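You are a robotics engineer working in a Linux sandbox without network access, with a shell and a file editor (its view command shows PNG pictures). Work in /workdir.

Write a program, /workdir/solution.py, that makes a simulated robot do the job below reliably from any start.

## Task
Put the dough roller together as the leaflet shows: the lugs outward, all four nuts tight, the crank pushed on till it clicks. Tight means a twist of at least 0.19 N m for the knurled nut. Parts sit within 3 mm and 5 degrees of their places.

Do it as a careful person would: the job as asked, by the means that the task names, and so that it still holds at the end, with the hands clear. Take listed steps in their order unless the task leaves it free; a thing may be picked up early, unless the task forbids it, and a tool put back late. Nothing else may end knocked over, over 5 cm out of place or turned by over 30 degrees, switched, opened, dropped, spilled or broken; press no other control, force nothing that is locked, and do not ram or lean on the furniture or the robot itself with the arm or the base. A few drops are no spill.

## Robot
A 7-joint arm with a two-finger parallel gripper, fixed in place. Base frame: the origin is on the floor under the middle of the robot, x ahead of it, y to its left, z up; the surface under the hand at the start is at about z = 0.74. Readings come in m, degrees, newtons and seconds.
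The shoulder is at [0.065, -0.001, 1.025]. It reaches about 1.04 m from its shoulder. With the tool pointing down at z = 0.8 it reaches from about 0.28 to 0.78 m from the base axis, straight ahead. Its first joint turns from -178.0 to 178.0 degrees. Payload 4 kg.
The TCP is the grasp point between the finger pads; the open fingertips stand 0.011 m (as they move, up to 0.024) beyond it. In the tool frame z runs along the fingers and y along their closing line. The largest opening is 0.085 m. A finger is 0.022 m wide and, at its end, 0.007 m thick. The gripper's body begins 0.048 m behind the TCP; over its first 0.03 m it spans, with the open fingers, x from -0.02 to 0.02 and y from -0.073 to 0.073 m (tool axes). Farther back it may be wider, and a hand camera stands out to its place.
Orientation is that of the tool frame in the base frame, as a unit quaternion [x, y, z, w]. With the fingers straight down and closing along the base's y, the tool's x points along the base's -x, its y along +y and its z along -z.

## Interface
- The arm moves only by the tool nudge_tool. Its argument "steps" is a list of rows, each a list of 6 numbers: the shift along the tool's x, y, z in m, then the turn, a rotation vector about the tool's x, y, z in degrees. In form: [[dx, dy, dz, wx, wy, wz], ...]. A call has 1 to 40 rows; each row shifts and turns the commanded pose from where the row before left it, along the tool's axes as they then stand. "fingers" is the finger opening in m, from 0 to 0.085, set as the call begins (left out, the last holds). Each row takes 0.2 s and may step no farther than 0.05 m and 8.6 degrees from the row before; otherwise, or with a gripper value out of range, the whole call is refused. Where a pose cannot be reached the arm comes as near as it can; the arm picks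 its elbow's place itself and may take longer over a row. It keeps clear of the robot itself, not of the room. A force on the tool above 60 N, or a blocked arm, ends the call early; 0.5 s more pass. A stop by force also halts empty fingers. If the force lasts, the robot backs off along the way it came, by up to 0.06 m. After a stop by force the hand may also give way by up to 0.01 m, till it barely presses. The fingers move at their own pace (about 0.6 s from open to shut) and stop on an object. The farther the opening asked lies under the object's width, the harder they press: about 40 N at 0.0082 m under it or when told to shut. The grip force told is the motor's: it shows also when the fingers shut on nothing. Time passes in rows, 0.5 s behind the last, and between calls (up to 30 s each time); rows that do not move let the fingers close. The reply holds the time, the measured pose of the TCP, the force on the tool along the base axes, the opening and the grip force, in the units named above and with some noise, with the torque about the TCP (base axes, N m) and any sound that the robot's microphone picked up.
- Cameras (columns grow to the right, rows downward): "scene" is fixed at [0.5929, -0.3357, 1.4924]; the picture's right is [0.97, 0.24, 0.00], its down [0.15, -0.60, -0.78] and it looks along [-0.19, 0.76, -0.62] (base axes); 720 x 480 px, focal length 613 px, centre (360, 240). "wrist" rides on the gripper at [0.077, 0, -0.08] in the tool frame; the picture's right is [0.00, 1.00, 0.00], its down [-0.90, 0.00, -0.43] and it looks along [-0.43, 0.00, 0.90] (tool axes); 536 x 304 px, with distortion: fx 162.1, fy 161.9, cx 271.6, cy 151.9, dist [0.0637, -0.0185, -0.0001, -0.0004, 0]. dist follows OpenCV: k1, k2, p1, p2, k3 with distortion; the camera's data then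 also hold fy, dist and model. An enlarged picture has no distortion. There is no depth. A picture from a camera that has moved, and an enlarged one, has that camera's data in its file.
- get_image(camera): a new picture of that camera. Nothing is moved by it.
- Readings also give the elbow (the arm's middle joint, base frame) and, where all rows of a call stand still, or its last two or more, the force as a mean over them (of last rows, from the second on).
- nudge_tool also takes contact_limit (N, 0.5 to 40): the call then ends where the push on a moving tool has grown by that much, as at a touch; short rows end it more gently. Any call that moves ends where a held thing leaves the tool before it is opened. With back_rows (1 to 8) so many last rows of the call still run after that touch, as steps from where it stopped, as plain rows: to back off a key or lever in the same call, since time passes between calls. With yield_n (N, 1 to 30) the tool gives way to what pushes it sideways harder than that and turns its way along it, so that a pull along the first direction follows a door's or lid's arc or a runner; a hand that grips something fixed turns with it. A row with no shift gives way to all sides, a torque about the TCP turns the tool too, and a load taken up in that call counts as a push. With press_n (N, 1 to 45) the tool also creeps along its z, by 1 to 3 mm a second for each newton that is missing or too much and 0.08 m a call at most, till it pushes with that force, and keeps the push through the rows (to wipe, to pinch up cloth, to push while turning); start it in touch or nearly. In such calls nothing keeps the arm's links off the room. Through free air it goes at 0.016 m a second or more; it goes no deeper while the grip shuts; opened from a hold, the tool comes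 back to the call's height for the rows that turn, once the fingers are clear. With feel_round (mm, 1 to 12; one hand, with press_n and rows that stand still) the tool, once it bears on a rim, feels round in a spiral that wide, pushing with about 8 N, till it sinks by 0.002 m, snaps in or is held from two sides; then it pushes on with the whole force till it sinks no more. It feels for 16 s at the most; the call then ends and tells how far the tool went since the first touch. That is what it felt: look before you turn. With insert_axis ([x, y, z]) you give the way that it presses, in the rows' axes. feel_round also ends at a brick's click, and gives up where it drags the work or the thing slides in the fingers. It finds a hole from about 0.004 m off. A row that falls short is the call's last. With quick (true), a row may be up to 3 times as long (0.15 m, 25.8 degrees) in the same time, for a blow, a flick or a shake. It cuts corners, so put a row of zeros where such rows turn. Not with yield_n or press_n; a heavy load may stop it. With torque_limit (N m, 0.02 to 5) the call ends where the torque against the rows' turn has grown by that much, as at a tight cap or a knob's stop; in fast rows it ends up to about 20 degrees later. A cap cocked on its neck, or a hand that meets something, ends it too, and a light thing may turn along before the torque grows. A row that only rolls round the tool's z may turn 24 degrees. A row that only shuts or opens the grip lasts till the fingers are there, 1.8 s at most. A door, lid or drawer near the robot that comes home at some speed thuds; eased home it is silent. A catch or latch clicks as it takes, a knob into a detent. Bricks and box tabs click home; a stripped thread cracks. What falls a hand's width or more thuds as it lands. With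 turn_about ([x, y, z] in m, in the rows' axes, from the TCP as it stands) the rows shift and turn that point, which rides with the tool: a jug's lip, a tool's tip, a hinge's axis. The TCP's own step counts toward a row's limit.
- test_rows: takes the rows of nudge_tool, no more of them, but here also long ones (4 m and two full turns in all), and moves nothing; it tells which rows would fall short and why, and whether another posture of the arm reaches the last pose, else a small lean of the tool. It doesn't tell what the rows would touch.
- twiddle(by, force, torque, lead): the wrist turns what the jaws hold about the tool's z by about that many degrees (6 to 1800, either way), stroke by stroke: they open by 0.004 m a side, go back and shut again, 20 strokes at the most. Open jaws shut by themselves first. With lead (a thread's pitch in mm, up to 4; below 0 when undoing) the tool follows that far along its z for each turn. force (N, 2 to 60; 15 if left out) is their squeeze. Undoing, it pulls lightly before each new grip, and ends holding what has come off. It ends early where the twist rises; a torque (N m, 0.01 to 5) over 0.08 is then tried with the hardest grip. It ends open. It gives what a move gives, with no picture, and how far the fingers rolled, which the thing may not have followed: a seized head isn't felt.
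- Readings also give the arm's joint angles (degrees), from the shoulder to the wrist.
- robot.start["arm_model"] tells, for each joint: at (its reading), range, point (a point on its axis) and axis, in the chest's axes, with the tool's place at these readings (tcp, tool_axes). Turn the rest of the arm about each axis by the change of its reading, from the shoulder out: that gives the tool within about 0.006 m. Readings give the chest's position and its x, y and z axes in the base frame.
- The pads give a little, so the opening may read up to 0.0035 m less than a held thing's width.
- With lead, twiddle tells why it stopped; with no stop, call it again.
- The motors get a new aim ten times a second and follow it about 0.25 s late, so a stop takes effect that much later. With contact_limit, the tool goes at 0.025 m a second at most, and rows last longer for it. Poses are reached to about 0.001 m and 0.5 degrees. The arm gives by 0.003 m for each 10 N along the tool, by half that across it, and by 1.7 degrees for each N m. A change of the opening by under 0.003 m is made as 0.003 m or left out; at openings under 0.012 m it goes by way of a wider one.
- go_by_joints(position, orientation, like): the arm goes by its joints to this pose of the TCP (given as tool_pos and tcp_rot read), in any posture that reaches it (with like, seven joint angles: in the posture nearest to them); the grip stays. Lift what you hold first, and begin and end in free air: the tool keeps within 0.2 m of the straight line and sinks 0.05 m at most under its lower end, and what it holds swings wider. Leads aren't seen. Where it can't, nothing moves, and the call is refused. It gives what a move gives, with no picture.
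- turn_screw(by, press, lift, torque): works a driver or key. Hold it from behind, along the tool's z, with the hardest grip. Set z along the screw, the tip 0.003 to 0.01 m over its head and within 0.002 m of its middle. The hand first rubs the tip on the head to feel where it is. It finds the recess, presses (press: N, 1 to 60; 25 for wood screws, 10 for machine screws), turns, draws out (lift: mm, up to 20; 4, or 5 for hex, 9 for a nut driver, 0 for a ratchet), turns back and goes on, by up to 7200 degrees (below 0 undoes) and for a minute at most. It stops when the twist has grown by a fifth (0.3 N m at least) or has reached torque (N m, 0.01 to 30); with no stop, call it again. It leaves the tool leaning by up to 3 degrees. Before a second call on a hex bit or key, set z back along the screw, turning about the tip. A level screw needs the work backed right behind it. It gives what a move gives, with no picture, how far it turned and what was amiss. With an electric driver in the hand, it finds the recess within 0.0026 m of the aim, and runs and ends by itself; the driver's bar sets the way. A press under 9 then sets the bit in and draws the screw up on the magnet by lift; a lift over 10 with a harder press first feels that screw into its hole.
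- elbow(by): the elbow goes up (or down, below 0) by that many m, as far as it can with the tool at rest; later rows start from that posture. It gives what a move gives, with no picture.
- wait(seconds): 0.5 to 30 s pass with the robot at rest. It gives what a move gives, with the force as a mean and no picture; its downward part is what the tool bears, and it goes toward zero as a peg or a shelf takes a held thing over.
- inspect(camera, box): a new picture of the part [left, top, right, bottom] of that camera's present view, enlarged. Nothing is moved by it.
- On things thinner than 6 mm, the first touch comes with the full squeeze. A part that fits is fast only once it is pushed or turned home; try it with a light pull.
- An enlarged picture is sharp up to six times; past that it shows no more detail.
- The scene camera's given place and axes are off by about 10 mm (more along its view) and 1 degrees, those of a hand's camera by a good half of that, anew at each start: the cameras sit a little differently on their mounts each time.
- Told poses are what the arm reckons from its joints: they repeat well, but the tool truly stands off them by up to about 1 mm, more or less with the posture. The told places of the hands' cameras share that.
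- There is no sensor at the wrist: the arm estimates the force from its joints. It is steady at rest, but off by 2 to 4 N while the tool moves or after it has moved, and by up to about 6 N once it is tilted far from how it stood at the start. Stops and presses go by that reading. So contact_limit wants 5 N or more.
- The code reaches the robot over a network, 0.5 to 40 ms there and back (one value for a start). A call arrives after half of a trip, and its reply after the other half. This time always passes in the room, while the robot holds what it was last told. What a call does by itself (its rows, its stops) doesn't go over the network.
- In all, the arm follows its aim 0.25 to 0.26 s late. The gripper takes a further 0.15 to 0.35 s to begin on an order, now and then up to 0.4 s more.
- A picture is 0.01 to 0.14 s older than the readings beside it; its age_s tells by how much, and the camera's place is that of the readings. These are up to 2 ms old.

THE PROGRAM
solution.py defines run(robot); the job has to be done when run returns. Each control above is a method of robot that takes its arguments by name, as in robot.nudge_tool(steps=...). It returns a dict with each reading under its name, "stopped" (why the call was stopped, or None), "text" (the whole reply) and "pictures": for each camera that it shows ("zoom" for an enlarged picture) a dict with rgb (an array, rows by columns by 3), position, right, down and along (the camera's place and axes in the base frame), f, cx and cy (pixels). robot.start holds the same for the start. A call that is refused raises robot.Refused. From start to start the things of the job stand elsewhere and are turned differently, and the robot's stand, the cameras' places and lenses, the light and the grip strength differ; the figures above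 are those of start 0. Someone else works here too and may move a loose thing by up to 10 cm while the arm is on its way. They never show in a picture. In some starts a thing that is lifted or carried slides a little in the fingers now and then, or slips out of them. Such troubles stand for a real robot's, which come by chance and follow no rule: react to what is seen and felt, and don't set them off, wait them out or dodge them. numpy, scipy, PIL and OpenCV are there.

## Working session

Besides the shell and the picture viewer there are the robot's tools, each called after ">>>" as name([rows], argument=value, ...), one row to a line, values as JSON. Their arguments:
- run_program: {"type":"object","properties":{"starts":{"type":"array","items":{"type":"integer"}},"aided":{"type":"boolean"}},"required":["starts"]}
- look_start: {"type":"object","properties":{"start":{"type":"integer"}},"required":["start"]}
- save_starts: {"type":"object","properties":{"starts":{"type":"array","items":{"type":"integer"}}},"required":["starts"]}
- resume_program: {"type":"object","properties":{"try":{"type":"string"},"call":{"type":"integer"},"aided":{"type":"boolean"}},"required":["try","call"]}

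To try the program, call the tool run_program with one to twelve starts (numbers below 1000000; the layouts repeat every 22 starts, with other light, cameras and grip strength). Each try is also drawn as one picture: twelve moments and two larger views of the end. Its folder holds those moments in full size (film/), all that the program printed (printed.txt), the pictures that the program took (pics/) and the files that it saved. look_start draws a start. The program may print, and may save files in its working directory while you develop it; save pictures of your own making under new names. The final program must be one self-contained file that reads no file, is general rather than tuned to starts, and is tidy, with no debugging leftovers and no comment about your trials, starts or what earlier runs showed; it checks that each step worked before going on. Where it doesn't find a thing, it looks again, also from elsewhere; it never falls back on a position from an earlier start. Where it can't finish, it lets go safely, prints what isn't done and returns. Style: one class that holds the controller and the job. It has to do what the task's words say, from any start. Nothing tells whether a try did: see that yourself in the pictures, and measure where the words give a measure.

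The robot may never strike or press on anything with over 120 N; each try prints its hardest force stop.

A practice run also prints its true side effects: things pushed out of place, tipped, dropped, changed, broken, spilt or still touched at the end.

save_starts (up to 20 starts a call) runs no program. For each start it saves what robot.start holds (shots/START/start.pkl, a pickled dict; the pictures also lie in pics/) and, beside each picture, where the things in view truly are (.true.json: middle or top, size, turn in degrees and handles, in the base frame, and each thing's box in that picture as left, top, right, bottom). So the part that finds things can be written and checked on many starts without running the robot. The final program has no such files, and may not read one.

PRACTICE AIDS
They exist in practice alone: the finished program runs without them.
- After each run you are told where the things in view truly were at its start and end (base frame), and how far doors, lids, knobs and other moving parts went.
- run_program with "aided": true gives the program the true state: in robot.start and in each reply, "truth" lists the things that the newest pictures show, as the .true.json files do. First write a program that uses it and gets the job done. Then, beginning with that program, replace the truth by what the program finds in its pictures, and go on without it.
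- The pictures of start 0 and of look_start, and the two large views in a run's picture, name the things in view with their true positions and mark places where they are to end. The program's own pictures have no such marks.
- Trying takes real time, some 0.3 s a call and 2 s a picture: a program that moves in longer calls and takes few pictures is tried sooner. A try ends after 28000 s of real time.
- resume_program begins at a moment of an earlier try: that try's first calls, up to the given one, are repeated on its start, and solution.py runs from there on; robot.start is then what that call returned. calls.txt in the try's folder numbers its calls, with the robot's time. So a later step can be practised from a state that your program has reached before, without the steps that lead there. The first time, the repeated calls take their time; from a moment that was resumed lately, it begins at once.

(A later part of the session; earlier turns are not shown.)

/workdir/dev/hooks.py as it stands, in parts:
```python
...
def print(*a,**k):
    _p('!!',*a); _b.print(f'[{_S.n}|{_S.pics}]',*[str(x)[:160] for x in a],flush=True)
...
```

```bash
cd /workdir; cat src/e_plan.py; ls runs/026_start0; cat dev/hooks.py
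```

```text
# ---------------------------------------------------------------- the arm

def measure_arm(start):
    """The arm's shoulder, its three lengths, and its joint limits less a margin."""
    model = start["arm_model"]
    points = np.array(model["point"] + [model["tcp"]]) + start["chest position"]
    upper, fore, hand = np.linalg.norm(np.diff(points[1::2], axis=0), axis=1)
    limits = np.array(model["range"]) + np.array([8, 6, 6, 6, 6, 5, 12])[:, None] * (1, -1)
    return Record(shoulder=np.r_[points[0, :2], points[1, 2]], upper=upper, fore=fore, hand=hand, limits=limits)


def posture(arm, tool):
    """The joint angles that reach a tool pose with the elbow up, or None."""
    way = tool[:3, 3] - arm.hand * tool[:3, 2] - arm.shoulder
    span = np.linalg.norm(way)
    cosine = (span ** 2 - arm.upper ** 2 - arm.fore ** 2) / (2 * arm.upper * arm.fore)
    if abs(cosine) >= 1 or np.hypot(*way[:2]) < 0.19:
        return None
    bend = np.arccos(cosine)
    pitch = np.arccos(way[2] / span) - np.arctan2(arm.fore * np.sin(bend), arm.upper + arm.fore * cosine)
    swing, pitch, bend = heading(way), np.degrees(pitch), np.degrees(bend)
    rest = (turn("z", swing) @ turn("y", pitch + bend))[:3, :3].T @ tool[:3, :3]
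    side, fold, roll = heading(rest[:, 2]), angle_between(rest[:, 2], UP), heading(rest[2] * (1, -1, 0))
    if abs(side) > 90:
        side, fold, roll = side + 180, -fold, roll + 180
    joints = wrap(np.array([swing, pitch, 0, bend, -side, fold, -roll]))
    return joints if ((joints > arm.limits[:, 0]) & (joints < arm.limits[:, 1])).all() else None


def tool_at(arm, joints):
    """The tool pose at these joint angles."""
    pose = shift(*arm.shoulder)
    for (twist_by, fold_by), length in zip(np.reshape(joints[:6], (3, 2)) * [(1, 1), (-1, 1), (-1, 1)],
                                           (arm.upper, arm.fore, arm.hand)):
        pose = pose @ turn("z", twist_by) @ turn("y", fold_by) @ shift(z=length)
    return pose @ turn("z", 180 - joints[6])


def strain(arm, tool, turning=False):
    """How awkward a tool pose is for the arm, where the wrist may have to turn a nut; infinite out of reach."""
    joints = posture(arm, tool)
    if joints is None:
        return np.inf
    roll = 0.1 * abs(joints[6] - 80) if turning else 0.03 * abs(joints[6])
    return (0.15 * angle_between(tool[:3, 2], -UP) + roll + 0.6 * max(0, 35 - joints[3])
            + 0.4 * max(0, 20 - abs(joints[5])))


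def link_points(arm, tool, joints):
    """Points along the middle of the wrist and the forearm."""
    wrist = tool[:3, 3] - arm.hand * tool[:3, 2]
    elbow = arm.shoulder + arm.upper * (turn("z", joints[0]) @ turn("y", joints[1]))[:3, 2]
    return np.vstack([wrist + 0.03 * tool[:3, 2], np.linspace(wrist, elbow, 10)])


def way_up(arm, tool, legs, top):
    """Tool poses along these legs and then up to the height top, keeping within reach; or None."""
    poses = [tool]
    for leg in legs:
        poses.append(shift(*leg) @ poses[-1])
    if any(posture(arm, pose) is None for pose in poses):
        return None
    while poses[-1][2, 3] < top - MM:
        raised = shift(z=min(0.03, top - poses[-1][2, 3])) @ poses[-1]
        outward = unit((raised[:3, 3] - arm.hand * raised[:3, 2] - arm.shoulder) * (1, 1, 0))
        for step in np.r_[0:-0.05:-0.004, 0.004:0.03:0.004]:
            joints = posture(arm, shift(*outward * step) @ raised)
            if joints is not None and joints[3] > 20:
                break
        else:
            return None
        poses.append(shift(*outward * step) @ raised)
    return poses


def room_along(arm, poses, bodies, obstacles, enough):
    """The least distance of the forearm and of bodies that ride on the tool from the obstacles."""
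    least = enough
    for a, b in zip(poses[:1] + poses, poses):
        for tool, (shape, pose) in product(between(a, b, 0.008), bodies):
            least = clearance(shape, tool @ pose, obstacles, least)
            if least <= 0:
                return least
    for tool in poses:
        points = link_points(arm, tool, posture(arm, tool))
        for shape, pose in obstacles:
            if shape.radius > 0.15:
                least = min(least, distances(shape, carry(inverse(pose), points)).min() - 0.05)
    return least


def wriggle(arm, part, grip, obstacles):
    """Short legs along the roomiest way by which the hand, with or without a part, gets up out of a tight place."""
    tool, hand = part.pose @ grip.pose, hand_shape(round(grip.width + 6))
    across = unit(tool[:3, 1] * (1, 1, 0))
    steps = np.array([0.009 * across, 0.009 * np.cross(UP, across), 0.006 * UP])
    heap, seen = [(-6, 0, [(0, 0, 0)])], set()
    while heap and len(seen) < 3000:
        worst, _, cells = heappop(heap)
        if cells[-1][2] >= 24:
            return list(np.diff(cells, axis=0) @ steps)
        for move in product((0, -1, 1), (0, -1, 1), (1, 0)):
            cell = tuple(np.add(cells[-1], move))
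            if cell[2] and cell not in seen:
                seen.add(cell)
                moved = shift(*cell @ steps)
                joints = posture(arm, moved @ tool)
                if (joints is not None and joints[3] > 15
                        and clearance(hand, moved @ tool, [(part.shape, part.pose)], MM) > 0.5 * MM):
                    room = int(min(clearance(hand, moved @ tool, obstacles, 6.5 * MM),
                                   clearance(part.shape, moved @ part.pose, obstacles, 6.5 * MM) + MM) / MM)
                    if room >= 2:
                        heappush(heap, (max(worst, -room), -cell[2], cells + [cell]))
    return None


def low_route(arm, start, end, bodies, obstacles, floor, borders):
    """Tool poses, a row apart, by which a load gets from start to end as low as there is room for; or None.

    It keeps over the height floor, and if it can within borders (lines, as of a convex hull). The search goes
    back from the end in steps ahead, aside and up; the hand turns as it goes ahead.
    """
    first, last = posture(arm, start), posture(arm, end)
    if first is None or min(first[5], last[5]) < 8:
        return None
    ahead = (end - start)[:3, 3] * (1, 1, 0)
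    count = int(1 + max(np.linalg.norm(ahead) / STRIDE, np.abs(last - first).max() / 20))
    steps = np.array([ahead / count, STRIDE * turn("z", heading(ahead))[:3, 1], STRIDE * UP])

    def height(tool):
        return min(lowest(shape, tool @ pose) for shape, pose in bodies) - floor

    origin, goal = ((k, 0, max(0, round(height(tool) / STRIDE))) for k, tool in ((0, start), (count, end)))

    @lru_cache(None)
    def node(cell):
        tool = start if cell == origin else end
        if cell not in (origin, goal):
            tool = tool_at(arm, first + (last - first) * np.clip(cell[0] / count, 0, 1))
            tool[:3, 3] = start[:3, 3] + cell @ steps
            tool[2, 3] += cell[2] * STRIDE - height(tool)
        joints = posture(arm, tool)
        if joints is None or joints[3] < min(20, first[3] - 4) or joints[5] < 8:
            return None
        room = room_along(arm, [tool], bodies, obstacles, BERTH)
        enough = MM if cell[:2] in (origin[:2], goal[:2]) else BERTH
        return Record(tool=tool, joints=joints, room=room) if room >= enough else None

    def passable(a, b):
        room = max(min(a.room, b.room, 0.8 * BERTH) - MM, 0.5 * MM)
        return (np.abs(a.joints - b.joints).max() < 40
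                and room_along(arm, [a.tool, b.tool], bodies, obstacles, room) >= room)

    def cost(a, b):
        return np.linalg.norm(np.subtract(b, a) @ steps) * (1 + (a[2] + b[2]) / 2)

    heap, done = [(0, 0, [goal])], set()
    while heap and len(done) < 1500 and node(origin):
        _, spent, cells = heappop(heap)
        here = cells[0]
        if here in done or not node(here) or cells[1:] and not passable(node(here), node(cells[1])):
            continue
        if here == origin:
            route = [node(cell) for cell in cells]
            return [tool for a, b in zip(route, route[1:])
                    for tool in between(a.tool, b.tool, 0.02 if min(a.room, b.room) > 0.6 * BERTH else 0.006)]
        done.add(here)
        for move in product((-1, 0, 1), repeat=3):
            cell = tuple(map(int, np.add(here, move)))
            if cell not in done and cell[2] >= 0:
                outside = max(0, (borders @ np.r_[(start[:3, 3] + cell @ steps)[:2], 1]).max())
                under, total = (*cell[:2], origin[2]), spent + cost(here, cell) + 3 * outside
                heappush(heap, (total + 1.2 * (cost(cell, under) + cost(under, origin)), total, [cell] + cells))
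    return None


# ---------------------------------------------------------------- grips, seats and rests

def grip_lines(kind):
    """Where a part can be pinched: (middle and closing line as a pose's origin and y, width in mm,
    how far the fingertips go past the middle in mm, cost, whether the part can be fitted so)."""
    def at(x, y, z):
        return shift(x * MM, y * MM, z * MM)

    along_x, along_z = turn("z", 90), turn("x", 90)
    if kind in BLOCKS:
        height, lug_low, lug_high = BLOCKS[kind]
        lug = (lug_low + lug_high) / 2
        return [(at(8.9, 0, lug) @ along_x, 44.2, 6, 0, True), (at(27.2, 0, lug), 14.9, 4.5, 14, True),
                (at(31, 0, lug), 14.9, 4.5, 30, True),
                (at(0, 0, height / 2), 36, 6, 8, False), (at(0, 0, height / 2) @ along_z, height, 6, 8, False)]
    if kind in ROLLERS:
        return [(at(-2, 0, 0) @ turn("x", spin), 44, 6.5, 0, True) for spin in np.arange(0, 180, 5.625)]
    if kind == "nut":
        return [(at(0, 0, 10.4) @ turn("z", spin), 26.2, 4.3, 0, True) for spin in range(0, 180, 15)] + [
            (at(0, 0, 8) @ along_z, 16, 3, 8, False)]
    if kind == "bridge":
        return [(at(0, y, 6) @ along_x, 22, 1.5, abs(y) / 6, abs(y) < 30) for y in (0, -24, 24, -36, 36)] + [
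            (at(0, 0, 6) @ along_z, 12, 4.5, 0, False)]
    return [(at(21.6, 33, 0) @ along_x, 8.1, 8, 3, False), (at(21.6, 33, 0) @ along_z, 12.4, 7, 3, False)] + [
        (at(*middle, 0) @ turn("x", spin), 24.1, 8, cost, cost < 5 and spin == 0)
        for middle, cost in (((4.5, 0), 0), ((1.5, 0), 2), ((45, 65.8), 10)) for spin in range(0, 180, 30)]


def rise_for(width, tool, table):
    """How far the tool has to rise to keep the fingertips off the table, shut on this width or just off it;
    infinite if that is too far, or the tool too flat."""
    if tool[2, 2] > -0.2:
        return np.inf
    rise = table + 2 * MM - min(lowest(hand_shape(round(width + slack)), tool) for slack in (0, 6))
    return np.inf if rise > 9 * MM else max(0, rise)


def loose_lines(kind, pose):
    """Level lines across a small part however it lies, in the form of grip_lines; it turns as the fingers close."""
    shape, lines = shape_of(kind), []
    for yaw in range(0, 180, 10):
        line = inverse(pose) @ shift(*carry(pose, shape.middle)) @ turn("z", yaw)
        across = carry(inverse(line), shape.vertices)[:, 1]
        if np.ptp(across) < 62 * MM:
            lines.append((line @ shift(y=(across.min() + across.max()) / 2), np.ptp(across) / MM, 4, 25, None))
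    return lines


def grips_for(kind, pose, table, askew=False, anyhow=False):
    """The grips on a lying part that keep the fingertips off the table; pose is the tool's in the part.

    anyhow adds loose and shallow ones, and some off the pads' middle; least is the narrowest hold they may end in.
    """
    found, shape = [], shape_of(kind)
    lines = grip_lines(kind) + (loose_lines(kind, pose) if anyhow else [])
    thinnest = min(line[1] for line in lines)
    for (line, width, beyond, cost, fits), flip, pitch in product(lines, (0, 180), range(0, 360, 5)):
        aimed = pose @ line @ turn("x", flip) @ turn("y", pitch)
        slant = 0 if kind in ROLLERS else abs(aimed[2, 1])
        if aimed[2, 2] > -0.42 or slant > (0.75 if askew else 0.2):
            continue
        up = unit(UP - aimed[2, 1] * aimed[:3, 1])
        for aside, less in product((0, -7, 7), (0, 3)) if anyhow else [(0, 0)]:
            tool = aimed @ shift(aside * MM, 0, (beyond - less - 11 - finger_rise(width)) * MM)
            rise = rise_for(width, tool, table) / up[2]
            if rise > (9 - less) * MM:
                continue
            held = inverse(pose) @ shift(*up * rise) @ tool
            skew = angle_between(held[:3, 2], -UP) if kind == "nut" else 0
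            unseen = max(0, -carry(inverse(held), shape.middle)[0])
            found.append(Record(pose=held, width=width, least=thinnest if fits is None else width,
                                cost=cost + 30 * slant + abs(aside) + 2 * less + (rise + 0.8 * unseen) / MM,
                                fits=fits and skew < 11, skew=skew))
    return found


def seats_for(kind):
    """For each part of a kind its seat in the frame, and its way in (backward from the seat, in mm)."""
    sides = [shift(-CHEEK * MM) @ turn("z", 180), shift(CHEEK * MM)]
    if kind == "nut":
        return [(side @ shift(0, y * MM, 0.168), (0, 0, 18)) for side in sides for y in (-STUD, STUD)]
    if kind == "crank":
        return [(shift((SHAFT_END - BORE) * MM, 0, 0.090), (BORE + 4, 0, 0))]
    height, entry = {"bush": (70, 90), "driving roller": (90, 78), "spacer": (90, 70), "idle roller": (136, 32),
                     "pressure block": (136, 27), "bridge": (POST_TOP, 30)}[kind]
    return [(side @ shift(z=height * MM), (0, 0, entry)) for side in ([np.eye(4)] if kind in ROLLERS else sides)]


def twins(kind):
    """The turns of a part in its seat that come to the same."""
    axis, step = {"nut": ("z", 15), "bridge": ("z", 180), "crank": ("x", 10), "driving roller": ("x", 22.5),
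                  "idle roller": ("x", 22.5)}.get(kind, ("z", 360))
    return [turn(axis, angle) for angle in np.arange(0, 360, step)]


def grounded(shape, pose):
    """The pose, turned like this one, in which a shape stands on the origin."""
    return shift(*-carry(pose, shape.middle)[:2], -lowest(shape, pose)) @ pose


def rests(kind):
    """The ways in which a part can lie on the table, the upright one first."""
    if kind in BLOCKS:
        turns = [np.eye(4), turn("x", 90), turn("x", -90), turn("y", -90), turn("x", 180)]
    elif kind in ROLLERS:
        turns = [turn("y", 1.3)]
    else:
        turns = [turn("x", angle) for angle in {"nut": (0, 90, 180), "bridge": (0, 90), "crank": (0, 180)}[kind]]
    return [grounded(shape_of(kind), pose) for pose in turns]


def lying_poses(kind, spot, table, level):
    """Poses in which a part may lie at a spot: upright, in its other rests, or askew on something."""
    shape = shape_of(kind)
    lying = [shift(z=CRADLE_AXIS * MM)] * (kind in ROLLERS) + rests(kind)
    yaws = range(0, 360, 4 if kind in ROLLERS else 9)
    poses = [shift(*spot[:2], table) @ turn("z", yaw) @ rest for rest in lying[:1 if level else None]
             for yaw in ([0] if kind == "nut" and abs(rest[2, 2]) > 0.9 else yaws)]
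    if level:
        return poses
    if kind in ROLLERS:
        turns = [turn("z", yaw) @ turn("y", tilt) for yaw in yaws for tilt in (-24, -12, 0, 12, 24)]
    else:
        vectors = Rotation.random(400 if kind == "nut" else 3000, 0).as_rotvec()
        turns = [twist(np.r_[0, 0, 0, vector]) for vector in vectors]
    return poses + [shift(*spot) @ turned @ shift(*-shape.middle) for turned in turns]
calls.txt
film
film.png
log.txt
o008_cal0.jpg
o008_cal1.jpg
o008_cal2.jpg
o008_cal3.jpg
o008_cal4.jpg
o008_cal5.jpg
o009_leaflet.jpg
pics
printed.txt
solution.py
states.pkl


# ================================================================ development hooks (never in the final program)
import time as _time, pickle as _pickle
from PIL import Image as _Image
_KIND={'brass bush':'bush','spacer block':'spacer','pressure block':'pressure block','knurled nut':'nut','bearing bridge':'bridge','crank':'crank','driving roller':'driving roller','idle roller':'idle roller'}
_S=Record(n=0,pics=0,job=None,truth=[],depth=0,fits=[])
import builtins as _b
_LOG=[None]
def _p(*a):
    if _LOG[0] is None: _LOG[0]=open('log.txt','w')
    _b.print(f'[{_S.n:3d}|{_S.pics:3d}]'+' '*_S.depth,*a,flush=True,file=_LOG[0])
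def print(*a,**k):
    _p('!!',*a); _b.print(f'[{_S.n}|{_S.pics}]',*[str(x)[:160] for x in a],flush=True)
def _r(v,k=1): return np.round(np.asarray(v,float),k).tolist()
def _inframe(pose):
    r=inverse(_S.job.frame.pose)@pose
    return f'{_r(r[:3,3]*1000)} yaw {heading(r[:3,0]):.1f} tilt {angle_between(r[:3,2],UP):.1f}'
def _desc(tool):
    j=posture(_S.job.arm,tool); z=_S.job.frame.pose[:3,:3].T@-tool[:3,2]
    return f"lean {angle_between(tool[:3,2],-UP):.0f}>{heading(z):.0f} j4 {j[3]:.0f} j7 {j[6]:.0f}"
def _overlay(view,items,name):
    im=view.rgb.copy()
    for sh,pose in items:
        b=view.blockers; view.blockers=[e for e in b if e[0] is not sh]
        e=visible_edges(sh,pose,view,300); view.blockers=b
        for p,o in zip(e.pixels,e.outline):
            cv2.circle(im,(int(round(p[0]*16)),int(round(p[1]*16))),12,(255,0,255) if o else (0,255,255),-1,cv2.LINE_AA,4)
    _Image.fromarray(im).save(f'o{_S.pics:03d}_{name}.jpg',quality=88)
class _Spy:
    def __init__(s,robot): s.r=robot; s.start=robot.start; s.Refused=robot.Refused
    def __getattr__(s,name):
        f=getattr(s.r,name)
        def call(**k):
            _S.n+=1
            try: r=f(**k)
            except Exception as e:
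                _p('REFUSED',name,e); raise
            if r.get('pictures'): _S.pics+=1
            if r.get('truth'): _S.truth=r['truth']
            o={a:b for a,b in k.items() if a not in('steps','position','orientation','like','camera','box')}
            odd=[l for l in r['text'].split('\n') if l.split(':')[0] not in ('clock','tool_pos','tcp_rot','wrist_force','mean force','torque','opening','grip_force','joint angles','elbow','chest position','chest axes',"joints allow a turn about the tool's z of") and l.strip() and not l.startswith('truth')]
            if name=='elbow': _p('   . elbow j',_r(_S.job.reply['joint angles'],0),'->',_r(r['joint angles'],0),'tool moved',_r(1000*(np.array(r['tool_pos'])-_S.job.reply['tool_pos'])),r['stopped'])
            if name in('nudge_tool','go_by_joints','twiddle','wait') and (VERBOSE or r['stopped'] or name=='twiddle' or 'heard' in r['text'] or 'press_n' in o):
                _p('   .',name,len(k.get('steps',[])),{a:(_r(b,3)) for a,b in o.items()},'t',r['clock'],'F',r['wrist_force'],'T',r['torque'],'op',r['opening'],r['grip_force'],'j',_r(r['joint angles'],0),'|',' / '.join(odd).split('; the commanded')[0].replace('the force on the tool changed by as much as was asked','touch')[:300])
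            return r
        return call
def _wrap(name,after=None,before=None):
    f=getattr(DoughRollerJob,name)
    def g(self,*a,**k):
        _S.job=self
        if before: before(self,*a,**k)
        t=_time.process_time()
        r=f(self,*a,**k)
        _S.cpu=_time.process_time()-t
        if after: after(self,r,*a,**k)
        return r
    setattr(DoughRollerJob,name,g)
_fe=fit_edges
def fit_edges(*a,**k):
    r=_fe(*a,**k); _S.fit=r; _S.fits.append(r); _S.views=a[1]; return r
_fl=fit_lying
def fit_lying(*a,**k):
    r=_fl(*a,**k); _S.mark=r[1]; _S.__dict__.setdefault('lmarks',[]).append(round(r[1],2)); return r
_lo=locate
def locate(shape,views,*a,**k):
    r=_lo(shape,views,*a,**k); _S.__dict__.setdefault('marks',[]).append([round(q[1],2) for q in r[:3]]); _S.view=views[0]; return r
def _vs_truth(part):
    c=carry(part.pose,part.shape.middle)
    T=[t for t in _S.truth if _KIND.get(t['name'])==part.kind]
    if not T: return ''
    t=min(T,key=lambda t:np.linalg.norm(c-t['centre'])); return f"err {_r((c-t['centre'])*1000)} yaw {heading(part.pose[:3,0]):.1f} vs {t['yaw']} tilt {t['tilt']}"
def _cal(self,r,rough):
    _p('calibrated',len(_S.views),'views share',round(_S.fit[1],2),'frame',_r(self.frame.pose[:3,3],4),round(heading(self.frame.pose[:3,0]),2),'x',_r(_S.fit[0]*1000))
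    for i,v in enumerate(_S.views): _overlay(v,[(self.frame.shape,self.frame.pose)],f'cal{i}')
_wrap('calibrate',_cal)
def _id(self,r,kinds,middle,views):
    r=_S.added
    _p('recognise',len(views),kinds,_r(carry(inverse(self.frame.pose),middle)*1000,0),_S.marks,'->',r and (r.kind,_inframe(r.pose),_vs_truth(r)),f'{_S.cpu:.1f}s')
    if r and (OVERLAYS>1 or len(views)>1):
        for i,v in enumerate(views): _overlay(v,[(r.shape,r.pose)],f'id{i}')
_wrap('add',None,lambda self,part:setattr(_S,'added',part))
_wrap('recognise',_id,lambda *a:(setattr(_S,'marks',[]),setattr(_S,'added',None)))
_wrap('scan',lambda self,r:(_S.pre_scan!=len(self.loose) or self.missing()) and _p('scan',_S.pre_scan,'->',len(self.loose),'missing',self.missing()),lambda self:setattr(_S,'pre_scan',len(self.loose)))
_wrap('search',lambda self,r:_p('searched; unfound',self.unfound,[(t.kind,_inframe(t.pose)) for t in self.fixed if t.kind in ('cradle','leaflet')]),lambda self:_p('search',self.missing(),'mishap',self.mishap is not None and _r(carry(inverse(self.frame.pose),self.mishap)*1000,0)))
_wrap('set_down',lambda self,r,goals:_p('set down',_S.down.kind,_inframe(_S.down.pose),_desc(self.way[0]),'kept',any(p is _S.down for p in self.loose)),lambda self,goals:setattr(_S,'down',self.held))
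def _ch(self,r,kind,seat):
    _p('choose',kind,r and f"{'seat' if r.final else 'STAGE'} w{r.grip.width:.0f} cost {r.cost:.0f} at {_inframe(r.part.pose)} {_desc(r.pick.tool)}",f'{_S.cpu:.1f}s')
_wrap('choose',_ch)
def _sl(self,r,part):
    _p('sight_lying',r,_S.lmarks,_inframe(part.pose),_vs_truth(part)); _overlay(_S.views[0],[(part.shape,part.pose)],'lying')
_wrap('sight_lying',_sl,lambda *a:setattr(_S,'lmarks',[]))
def _sh(self,r,*a):
    pose=r.tool@inverse(self.held.grip.pose); d=inverse(self.held.grip.pose)@_S.pre_grip; m=carry(inverse(self.held.grip.pose),self.held.shape.middle)-carry(inverse(_S.pre_grip),self.held.shape.middle)
    _p('sight_held share',round(_S.fits[0][1],2),round(max(f[1] for f in _S.fits),2),_S.fits[0][2],'moved',_r(m*1000,1),round(np.degrees(rotation_vector(d)[1]),1),f'{_S.cpu:.1f}s',_inframe(pose),_vs_truth(Record(kind=self.held.kind,shape=self.held.shape,pose=pose)))
    if not a: _overlay(r,[(self.held.shape,pose)],'held')
def _shb(self,*a): _S.pre_grip=self.held.grip.pose; _S.fits=[]
_wrap('sight_held',_sh,_shb)
def _ss(self,r,kind,put):
    if r[1]: _p('WRONG WAY')
    r=r[0]
    _p('sight_seated',kind,[round(float(f[1]),2) for f in _S.fits[1:]][:8],r and (_r(self.frame.pose[:3,:3].T@(r.pose[:3,3]-put.goal.seat[:3,3])*1000,2),round(colour_match(r.shape,r.pose,_S.views[0]),2),_vs_truth(r)))
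    _overlay(_S.views[0],[(shape_of(kind),r.pose if r else put.goal.seat)],'seated')
_wrap('sight_seated',_ss,lambda *a:setattr(_S,'fits',[]))
_wrap('bed_roller',lambda self,r,put:_p('bedded off',_r(self.frame.pose[:3,:3].T@(self.tool[:3,3]-put.tool[:3,3])*1000,2)))
def _sf(self,r,view):
    _p('sight_frame share',round(_S.fit[1],2),_S.fit[2],'x',_r(_S.fit[0]*1000,2))
    if self.held: _overlay(view,[(self.frame.shape,r),(self.held.shape,view.tool@inverse(self.held.grip.pose))],'frame')
_wrap('sight_frame',_sf)
_wrap('settle',lambda self,r,pose,back:_p('settled',_r(self.frame.pose[:3,:3].T@(self.tool[:3,3]-pose[:3,3])*1000,2),round(gap(self.tool,pose)[1],2),_desc(pose)))
_wrap('short_of',lambda self,r,put:_S.__dict__.get('last_short')!=_S.n and (setattr(_S,'last_short',_S.n) or 1) and _p('short',round(r*1000,2),'off',_r(self.frame.pose[:3,:3].T@(self.tool[:3,3]-put.tool[:3,3])*1000,2),'F',_r(self.frame.pose[:3,:3].T@self.reply['wrist_force'])))
_wrap('fit',lambda self,r,kind,*a:_p('== fitted',kind,'clock',self.reply['clock']))
_S.states={}
def _pic(self,view,points=None):
    _S.states[_S.pics]=dict(pose=view.pose,tool=view.tool,opening=round(self.held.grip.width if self.held else self.reply['opening']/MM),table_colour=self.table_colour,table=self.table,
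        fixed=[(t.kind,t.pose) for t in self.fixed],loose=[(t.kind,t.pose) for t in self.loose],held=self.held and (self.held.kind,self.held.grip.pose,self.held.grip.width))
_wrap('picture',_pic)
_wrap('recognise',lambda self,r,*a:_S.states[_S.pics].update(call=('recognise',a[:2],len(a[2]))))
_wrap('sight_lying',None,lambda self,part:setattr(_S,'pre',(part.kind,part.pose)))
_wrap('sight_lying',lambda self,r,part:_S.states[_S.pics].update(call=('lying',_S.pre)))
_wrap('move',lambda self,r,poses,*a,**k:VERBOSE and len(a) and a[0]==0.002 and _p('  miss',_r(self.frame.pose[:3,:3].T@(self.tool[:3,3]-poses[-1][:3,3])*1000,2),round(gap(self.tool,poses[-1])[1],2)))
_run=run
def run(robot):
    t=_time.time()
    try: _run(_Spy(robot))
    except Exception as e:
        import traceback; _p(traceback.format_exc()); print('CRASH',repr(e),traceback.extract_tb(e.__traceback__)[-1][1:3])
    finally: _pickle.dump(_S.states,open('states.pkl','wb')); print('END wall',round(_time.time()-t),'cpu',round(_time.process_time()),'fitted',len([t for t in _S.job.fixed if t.kind in STEPS]),'clock',_S.job.reply['clock'])

def _odd(r): return ' / '.join(l for l in r['text'].split('\n') if l.split(':')[0] not in ('clock','tool_pos','tcp_rot','wrist_force','mean force','torque','opening','grip_force','joint angles','elbow','chest position','chest axes',"joints allow a turn about the tool's z of") and l.strip() and not l.startswith('truth'))
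def _show(j,tag):
    F=inverse(j.frame.pose); t=F@j.tool; r=j.reply
    _p('X',tag,'t',r['clock'],'pos',np.round(t[:3,3]*1000,2).tolist(),'yaw',round(heading(t[:3,1]),1),'lean',round(angle_between(t[:3,2],-UP),2),'F',np.round(F[:3,:3]@r['wrist_force'],1).tolist(),'T',r['torque'],'op',r['opening'],'|',_odd(r)[:300])
def _truth(j,name):
    r=j.robot.get_image(camera='wrist')
    for t in r.get('truth',[]):
        if name in t['name']: _p('X   truth',t['name'],np.round(carry(inverse(j.frame.pose),t['centre'])*1000,1).tolist(),t['yaw'],t['tilt'])
def _fl2(self,r):
    L=[t for t in self.fixed if t.kind=='leaflet']
    _p('leaflet',_S.marks,L and _inframe(L[0].pose),f'{_S.cpu:.1f}s')
    if L: _overlay(_S.view,[(L[0].shape,L[0].pose)],'leaflet')
_wrap('find_leaflet',_fl2,lambda self:setattr(_S,'marks',[]))
_lr=low_route
def low_route(*a):
    t=_time.process_time(); r=_lr(*a); _S.route=r
    _p('route',r and len(r),f'{_time.process_time()-t:.1f}s',_r(posture(a[0],a[1]) if posture(a[0],a[1]) is not None else [0],0),_r(posture(a[0],a[2]),0)); return r
_wrap('carry_low',lambda self,r,way:r and _p('carried t',round(self.reply['clock']-_S.t0,1),'j',_r(self.reply['joint angles'],0),'miss',_r(gap(self.tool,way[2]),4)),lambda self,way:setattr(_S,'t0',self.reply['clock']))
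```

```bash
cd /workdir; python -c "
from PIL import Image
import glob
fs=sorted(glob.glob('runs/026_*/o*_leaflet.jpg'))
ims=[Image.open(f).resize((536,304)) for f in fs]
W=Image.new('RGB',(536*3,304*4))
for i,im in enumerate(ims): W.paste(im,((i%3)*536,(i//3)*304))
W.save('dev/m.png'); print(fs)"
```

```text
['runs/026_start0/o009_leaflet.jpg', 'runs/026_start1/o009_leaflet.jpg', 'runs/026_start10/o009_leaflet.jpg', 'runs/026_start14/o009_leaflet.jpg', 'runs/026_start17/o009_leaflet.jpg', 'runs/026_start18/o009_leaflet.jpg', 'runs/026_start2/o009_leaflet.jpg', 'runs/026_start21/o009_leaflet.jpg', 'runs/026_start3/o009_leaflet.jpg', 'runs/026_start6/o009_leaflet.jpg', 'runs/026_start7/o009_leaflet.jpg', 'runs/026_start8/o009_leaflet.jpg']
```

View /workdir/dev/m.png

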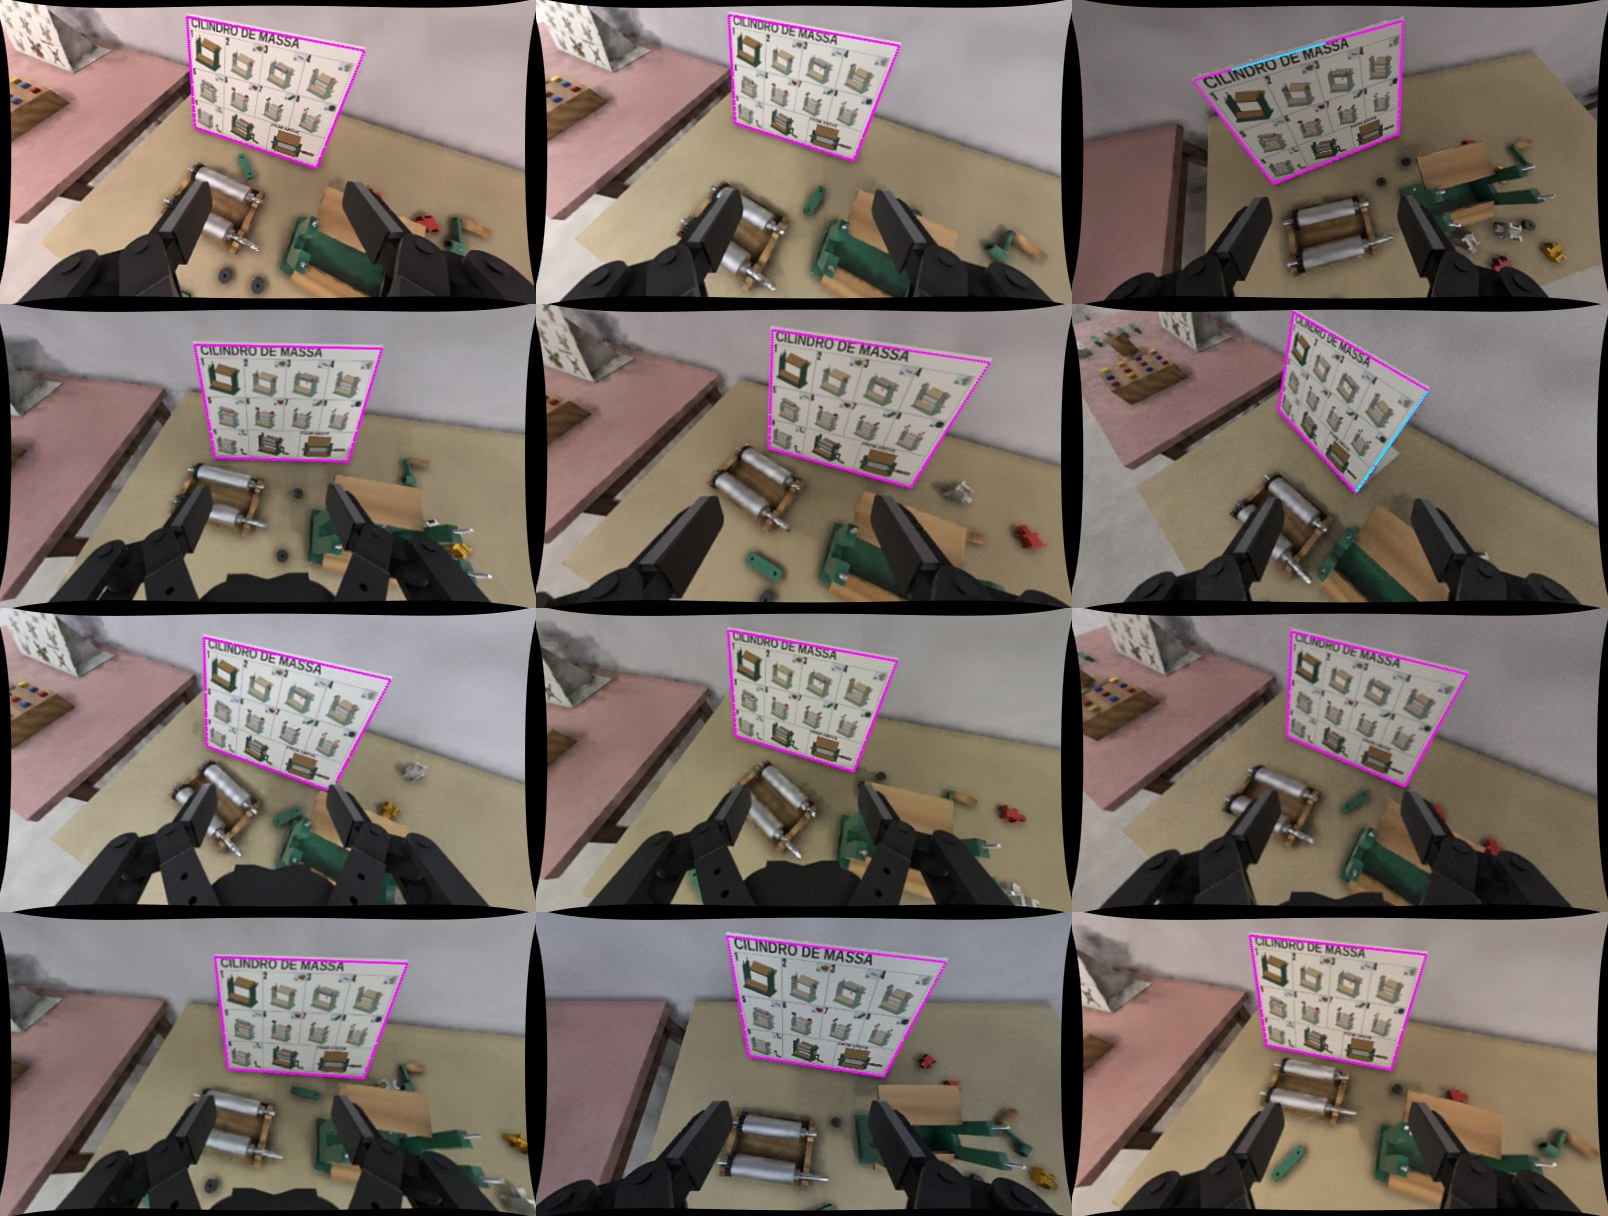

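```bash
cd /workdir; cat build.sh; ./build.sh dev; tail -5 solution.py; python -c "import solution"
```

```text
#!/bin/bash
# ./build.sh            -> the final program;  ./build.sh dev [python statements] -> with tracing hooks
cd /workdir
cat src/*.py > solution.py
if [ "$1" = dev ]; then cat dev/hooks.py >> solution.py; printf 'VERBOSE=False\nOVERLAYS=1\n%s\n' "$2" >> solution.py; fi
python3 -m py_compile solution.py && wc -l solution.py
2155 solution.py
    _p('route',r and len(r),f'{_time.process_time()-t:.1f}s',_r(posture(a[0],a[1]) if posture(a[0],a[1]) is not None else [0],0),_r(posture(a[0],a[2]),0)); return r
_wrap('carry_low',lambda self,r,way:r and _p('carried t',round(self.reply['clock']-_S.t0,1),'j',_r(self.reply['joint angles'],0),'miss',_r(gap(self.tool,way[2]),4)),lambda self,way:setattr(_S,'t0',self.reply['clock']))
VERBOSE=False
OVERLAYS=1
```

>>> run_program(starts=[6,9,17,18,2002,2007], aided=true)

```text
start 6: the program ran to its end; ended at 2240 s after 746 calls; force stops 0; side effects: none; picture: runs/027_start6/film.png
truly, at the start (base frame, m): brass bush middle [0.144, -0.35, 0.75], turned 144.0 degrees; brass bush middle [0.104, -0.769, 0.75], turned 15.0 degrees; spacer block middle [0.37, -0.62, 0.763], turned 142.0 degrees; spacer block middle [0.067, -0.632, 0.763], turned -43.0 degrees; pressure block middle [-0.033, -0.488, 0.75], turned -20.0 degrees; pressure block middle [0.081, -0.508, 0.75], turned -155.0 degrees; driving roller middle [0.514, -0.2, 0.774], turned 131.0 degrees; idle roller middle [0.587, -0.256, 0.774], turned 131.0 degrees; bearing bridge middle [0.508, -0.016, 0.746], turned -62.0 degrees; bearing bridge middle [0.503, -0.438, 0.746], turned 129.0 degrees; knurled nut middle [0.464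, -0.126, 0.748], turned -147.0 degrees; knurled nut middle [0.317, -0.163, 0.748], turned 86.0 degrees; knurled nut middle [0.142, -0.587, 0.748], turned -179.0 degrees; knurled nut middle [0.335, -0.216, 0.748], turned -128.0 degrees; crank middle [0.349, -0.728, 0.752], turned -38.0 degrees
truly, at the end (base frame, m): brass bush middle [0.236, -0.527, 0.82], turned -135.0 degrees; spacer block middle [0.236, -0.527, 0.853], turned -135.0 degrees; pressure block middle [0.386, -0.377, 0.886], turned 45.0 degrees; pressure block middle [0.236, -0.528, 0.886], turned -135.0 degrees; driving roller middle [0.299, -0.465, 0.829], turned 135.0 degrees; idle roller middle [0.311, -0.452, 0.875], turned 135.0 degrees; bearing bridge middle [0.242, -0.522, 0.902], turned -135.0 degrees; bearing bridge middle [0.381, -0.384, 0.902], turned -135.0 degrees; knurled nut middle [0.263, -0.542, 0.916], turned -148.0 degrees; knurled nut middle [0.359, -0.363, 0.916], turned 117.0 degrees; knurled nut middle [0.222, -0.501, 0.916], turned -118.0 degrees; knurled nut middle [0.4, -0.404, 0.916], turned -77.0 degrees; crank middle [0.192, -0.58, 0.797], turned -45.0 degrees
[328|93] pressure block: the pressure block has left the fingers
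[487|125] bridge: the bridge has left the fingers
[745|173] The dough roller is put together.
[746|173] END wall 2304 cpu 134 fitted 15 clock 2240.2

start 9: the program ran to its end; ended at 2164 s after 754 calls; force stops 0; side effects: none; picture: runs/027_start9/film.png
truly, at the start (base frame, m): brass bush middle [0.33, 0.316, 0.75], turned -89.0 degrees; brass bush middle [0.663, -0.033, 0.75], turned 20.0 degrees; spacer block middle [0.446, 0.006, 0.763], turned -166.0 degrees; spacer block middle [0.76, 0.237, 0.763], turned 79.0 degrees; pressure block middle [0.314, 0.181, 0.75], turned -129.0 degrees; pressure block middle [0.475, 0.125, 0.75], turned 48.0 degrees; driving roller middle [0.406, 0.613, 0.774], turned -177.0 degrees; idle roller middle [0.495, 0.636, 0.774], turned -177.0 degrees; bearing bridge middle [0.304, 0.785, 0.746], turned 154.0 degrees; bearing bridge middle [0.31, 0.565, 0.746], turned -64.0 degrees; knurled nut middle [0.352, 0.117, 0.748], turned 71.0 degrees; knurled nut middle [0.673, 0.293, 0.748], turned -176.0 degrees; knurled nut middle [0.639, 0.173, 0.748], turned -116.0 degrees; knurled nut middle [0.374, 0.44, 0.748], turned -122.0 degrees; crank middle [0.573, 0.017, 0.752], turned 1.0 degrees
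truly, at the end (base frame, m): brass bush middle [0.44, 0.406, 0.82], turned 90.0 degrees; brass bush middle [0.44, 0.194, 0.82], turned -90.0 degrees; spacer block middle [0.44, 0.406, 0.853], turned 90.0 degrees; spacer block middle [0.44, 0.194, 0.853], turned -90.0 degrees; pressure block middle [0.44, 0.406, 0.886], turned 90.0 degrees; pressure block middle [0.44, 0.194, 0.886], turned -90.0 degrees; driving roller middle [0.44, 0.283, 0.829], turned 180.0 degrees; idle roller middle [0.441, 0.301, 0.875], turned 180.0 degrees; bearing bridge middle [0.44, 0.203, 0.902], turned 89.0 degrees; bearing bridge middle [0.44, 0.398, 0.902], turned -90.0 degrees; knurled nut middle [0.411, 0.397, 0.916], turned 178.0 degrees; knurled nut middle [0.469, 0.397, 0.916], turned -113.0 degrees; knurled nut middle [0.411, 0.203, 0.916], turned -40.0 degrees; knurled nut middle [0.469, 0.203, 0.916], turned 137.0 degrees; crank middle [0.447, 0.126, 0.797], turned 0.0 degrees
[107|48] bush: the bush has left the fingers
[143|58] bush: the bush has left the fingers
[389|106] idle roller: the idle roller did not go in
[753|171] The dough roller is put together.
[754|171] END wall 2219 cpu 162 fitted 15 clock 2164.2

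start 17: the program ran to its end; ended at 2014 s after 639 calls; force stops 0; side effects: none; picture: runs/027_start17/film.png
truly, at the start (base frame, m): brass bush middle [0.357, 0.155, 0.75], turned 105.0 degrees; brass bush middle [0.582, 0.055, 0.75], turned 61.0 degrees; spacer block middle [0.662, 0.435, 0.763], turned -80.0 degrees; spacer block middle [0.494, 0.264, 0.763], turned 111.0 degrees; pressure block middle [0.47, 0.188, 0.75], turned -97.0 degrees; pressure block middle [0.734, 0.305, 0.75], turned 75.0 degrees; driving roller middle [0.17, 0.631, 0.774], turned -147.0 degrees; idle roller middle [0.235, 0.696, 0.774], turned -147.0 degrees; bearing bridge middle [0.163, 0.484, 0.746], turned -139.0 degrees; bearing bridge middle [0.242, 0.292, 0.746], turned -113.0 degrees; knurled nut middle [0.509, 0.095, 0.748], turned -140.0 degrees; knurled nut middle [0.577, 0.184, 0.748], turned -91.0 degrees; knurled nut middle [0.154, 0.428, 0.748], turned 115.0 degrees; knurled nut middle [0.329, 0.274, 0.748], turned 120.0 degrees; crank middle [0.582, 0.34, 0.752], turned 53.0 degrees
truly, at the end (base frame, m): brass bush middle [0.307, 0.457, 0.82], turned 135.0 degrees; brass bush middle [0.457, 0.307, 0.82], turned -45.0 degrees; spacer block middle [0.307, 0.457, 0.853], turned 135.0 degrees; spacer block middle [0.457, 0.307, 0.853], turned -45.0 degrees; pressure block middle [0.307, 0.457, 0.886], turned 135.0 degrees; pressure block middle [0.457, 0.307, 0.886], turned -45.0 degrees; driving roller middle [0.395, 0.37, 0.829], turned -135.0 degrees; idle roller middle [0.382, 0.382, 0.875], turned -135.0 degrees; bearing bridge middle [0.313, 0.45, 0.902], turned -45.0 degrees; bearing bridge middle [0.451, 0.313, 0.902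], turned -45.0 degrees; knurled nut middle [0.471, 0.334, 0.916], turned -62.0 degrees; knurled nut middle [0.43, 0.293, 0.916], turned -31.0 degrees; knurled nut middle [0.334, 0.471, 0.916], turned 148.0 degrees; knurled nut middle [0.293, 0.43, 0.916], turned 137.0 degrees; crank middle [0.506, 0.259, 0.796], turned 46.0 degrees
[443|119] nut: the nut could not be turned (the grip shut on nothing)
[555|136] nut: the fingers did not close on the nut as they should
[638|154] The dough roller is put together.
[639|154] END wall 2079 cpu 117 fitted 15 clock 2013.6

start 18: the program ran to its end; ended at 2119 s after 735 calls; force stops 0; side effects: none; picture: runs/027_start18/film.png
truly, at the start (base frame, m): brass bush middle [0.478, 0.2, 0.75], turned -19.0 degrees; brass bush middle [0.558, -0.007, 0.75], turned 6.0 degrees; spacer block middle [0.759, 0.209, 0.763], turned 136.0 degrees; spacer block middle [0.688, -0.011, 0.763], turned -159.0 degrees; pressure block middle [0.583, 0.16, 0.75], turned 36.0 degrees; pressure block middle [0.415, 0.056, 0.75], turned -130.0 degrees; driving roller middle [0.511, 0.587, 0.774], turned -179.0 degrees; idle roller middle [0.601, 0.607, 0.774], turned -179.0 degrees; bearing bridge middle [0.411, 0.472, 0.746], turned -179.0 degrees; bearing bridge middle [0.469, 0.365, 0.746], turned 5.0 degrees; knurled nut middle [0.417, 0.232, 0.748], turned 105.0 degrees; knurled nut middle [0.482, 0.289, 0.748], turned 33.0 degrees; knurled nut middle [0.693, 0.203, 0.748], turned 4.0 degrees; knurled nut middle [0.719, 0.275, 0.748], turned 100.0 degrees; crank middle [0.731, 0.093, 0.752], turned -7.0 degrees
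truly, at the end (base frame, m): brass bush middle [0.59, 0.456, 0.82], turned 90.0 degrees; brass bush middle [0.59, 0.244, 0.82], turned -90.0 degrees; spacer block middle [0.59, 0.456, 0.853], turned 90.0 degrees; spacer block middle [0.59, 0.244, 0.853], turned -90.0 degrees; pressure block middle [0.59, 0.244, 0.886], turned -90.0 degrees; pressure block middle [0.59, 0.456, 0.886], turned 90.0 degrees; driving roller middle [0.59, 0.332, 0.829], turned -180.0 degrees; idle roller middle [0.59, 0.35, 0.875], turned -180.0 degrees; bearing bridge middle [0.59, 0.253, 0.902], turned 90.0 degrees; bearing bridge middle [0.591, 0.448, 0.902], turned -90.0 degrees; knurled nut middle [0.561, 0.447, 0.916], turned 164.0 degrees; knurled nut middle [0.619, 0.447, 0.916], turned 35.0 degrees; knurled nut middle [0.561, 0.253, 0.916], turned 22.0 degrees; knurled nut middle [0.619, 0.253, 0.916], turned 72.0 degrees; crank middle [0.591, 0.175, 0.796], turned 0.0 degrees
[430|97] bridge: the bridge has left the fingers
[734|157] The dough roller is put together.
[735|157] END wall 2041 cpu 246 fitted 15 clock 2118.8

start 2002: the program ran to its end; ended at 2329 s after 1063 calls; force stops 0; side effects: none; picture: runs/027_start2002/film.png
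truly, at the start (base frame, m): brass bush middle [0.563, 0.406, 0.75], turned 95.0 degrees; brass bush middle [0.557, 0.205, 0.75], turned 8.0 degrees; spacer block middle [0.369, 0.274, 0.763], turned -120.0 degrees; spacer block middle [0.744, 0.236, 0.763], turned -78.0 degrees; pressure block middle [0.545, 0.551, 0.75], turned -15.0 degrees; pressure block middle [0.622, 0.45, 0.75], turned 163.0 degrees; driving roller middle [0.141, 0.631, 0.774], turned -135.0 degrees; idle roller middle [0.192, 0.708, 0.774], turned -135.0 degrees; bearing bridge middle [0.035, 0.529, 0.746], turned -127.0 degrees; bearing bridge middle [0.26, 0.752, 0.746], turned -173.0 degrees; knurled nut middle [0.232, 0.379, 0.748], turned 83.0 degrees; knurled nut middle [0.149, 0.52, 0.748], turned 146.0 degrees; knurled nut middle [0.316, 0.332, 0.748], turned 157.0 degrees; knurled nut middle [0.208, 0.481, 0.748], turned 118.0 degrees; crank middle [0.693, 0.392, 0.752], turned 45.0 degrees
truly, at the end (base frame, m): brass bush middle [0.457, 0.377, 0.82], turned -45.0 degrees; spacer block middle [0.307, 0.528, 0.853], turned 135.0 degrees; spacer block middle [0.457, 0.377, 0.853], turned -45.0 degrees; pressure block middle [0.457, 0.377, 0.886], turned -45.0 degrees; pressure block middle [0.307, 0.528, 0.886], turned 135.0 degrees; driving roller middle [0.396, 0.438, 0.829], turned 45.0 degrees; idle roller middle [0.382, 0.452, 0.875], turned -135.0 degrees; bearing bridge middle [0.45, 0.384, 0.902], turned 135.0 degrees; bearing bridge middle [0.314, 0.522, 0.902], turned 134.0 degrees; knurled nut middle [0.293, 0.501, 0.916], turned 140.0 degrees; knurled nut middle [0.43, 0.363, 0.916], turned 165.0 degrees; knurled nut middle [0.334, 0.542, 0.916], turned 168.0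 degrees; crank middle [0.693, 0.392, 0.752], turned 45.0 degrees
[147|49] bush: the bush has left the fingers
[580|139] nut: the nut has left the fingers
[1062|266] Not finished: no nut was found that could be taken. Still to fit: 1 x nut, 1 x crank
[1063|266] END wall 2217 cpu 139 fitted 13 clock 2329.0

start 2007: the program ran to its end; ended at 2128 s after 695 calls; force stops 0; side effects: none; picture: runs/027_start2007/film.png
truly, at the start (base frame, m): brass bush middle [0.416, 0.086, 0.75], turned -177.0 degrees; brass bush middle [0.545, -0.133, 0.75], turned -3.0 degrees; spacer block middle [0.726, -0.255, 0.763], turned 2.0 degrees; spacer block middle [0.482, -0.214, 0.763], turned -155.0 degrees; pressure block middle [0.663, -0.152, 0.75], turned -144.0 degrees; pressure block middle [0.459, 0.006, 0.75], turned 150.0 degrees; driving roller middle [0.584, 0.38, 0.774], turned 158.0 degrees; idle roller middle [0.675, 0.364, 0.774], turned 158.0 degrees; bearing bridge middle [0.598, 0.207, 0.746], turned 66.0 degrees; bearing bridge middle [0.406, 0.45, 0.746], turned -139.0 degrees; knurled nut middle [0.475, 0.399, 0.748], turned -83.0 degrees; knurled nut middle [0.474, -0.074, 0.748], turned -52.0 degrees; knurled nut middle [0.409, 0.327, 0.748], turned -85.0 degrees; knurled nut middle [0.641, -0.25, 0.748], turned 109.0 degrees; crank middle [0.772, -0.087, 0.752], turned -24.0 degrees
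truly, at the end (base frame, m): brass bush middle [0.59, -0.056, 0.82], turned -90.0 degrees; spacer block middle [0.59, -0.056, 0.853], turned -90.0 degrees; pressure block middle [0.59, -0.056, 0.886], turned -90.0 degrees; pressure block middle [0.59, 0.156, 0.886], turned 90.0 degrees; driving roller middle [0.59, 0.032, 0.829], turned 180.0 degrees; idle roller middle [0.591, 0.05, 0.875], turned 180.0 degrees; bearing bridge middle [0.591, 0.147, 0.902], turned 90.0 degrees; bearing bridge middle [0.59, -0.048, 0.902], turned 90.0 degrees; knurled nut middle [0.619, -0.047, 0.916], turned -85.0 degrees; knurled nut middle [0.619, 0.147, 0.916], turned 42.0 degrees; knurled nut middle [0.561, 0.147, 0.916], turned -68.0 degrees; knurled nut middle [0.561, -0.047, 0.916], turned -176.0 degrees; crank middle [0.597, -0.125, 0.797], turned 0.0 degrees
[84|38] bush: the bush has left the fingers
[633|138] crank: the crank has left the fingers
[694|150] The dough roller is put together.
[695|150] END wall 2159 cpu 147 fitted 15 clock 2128.2
```

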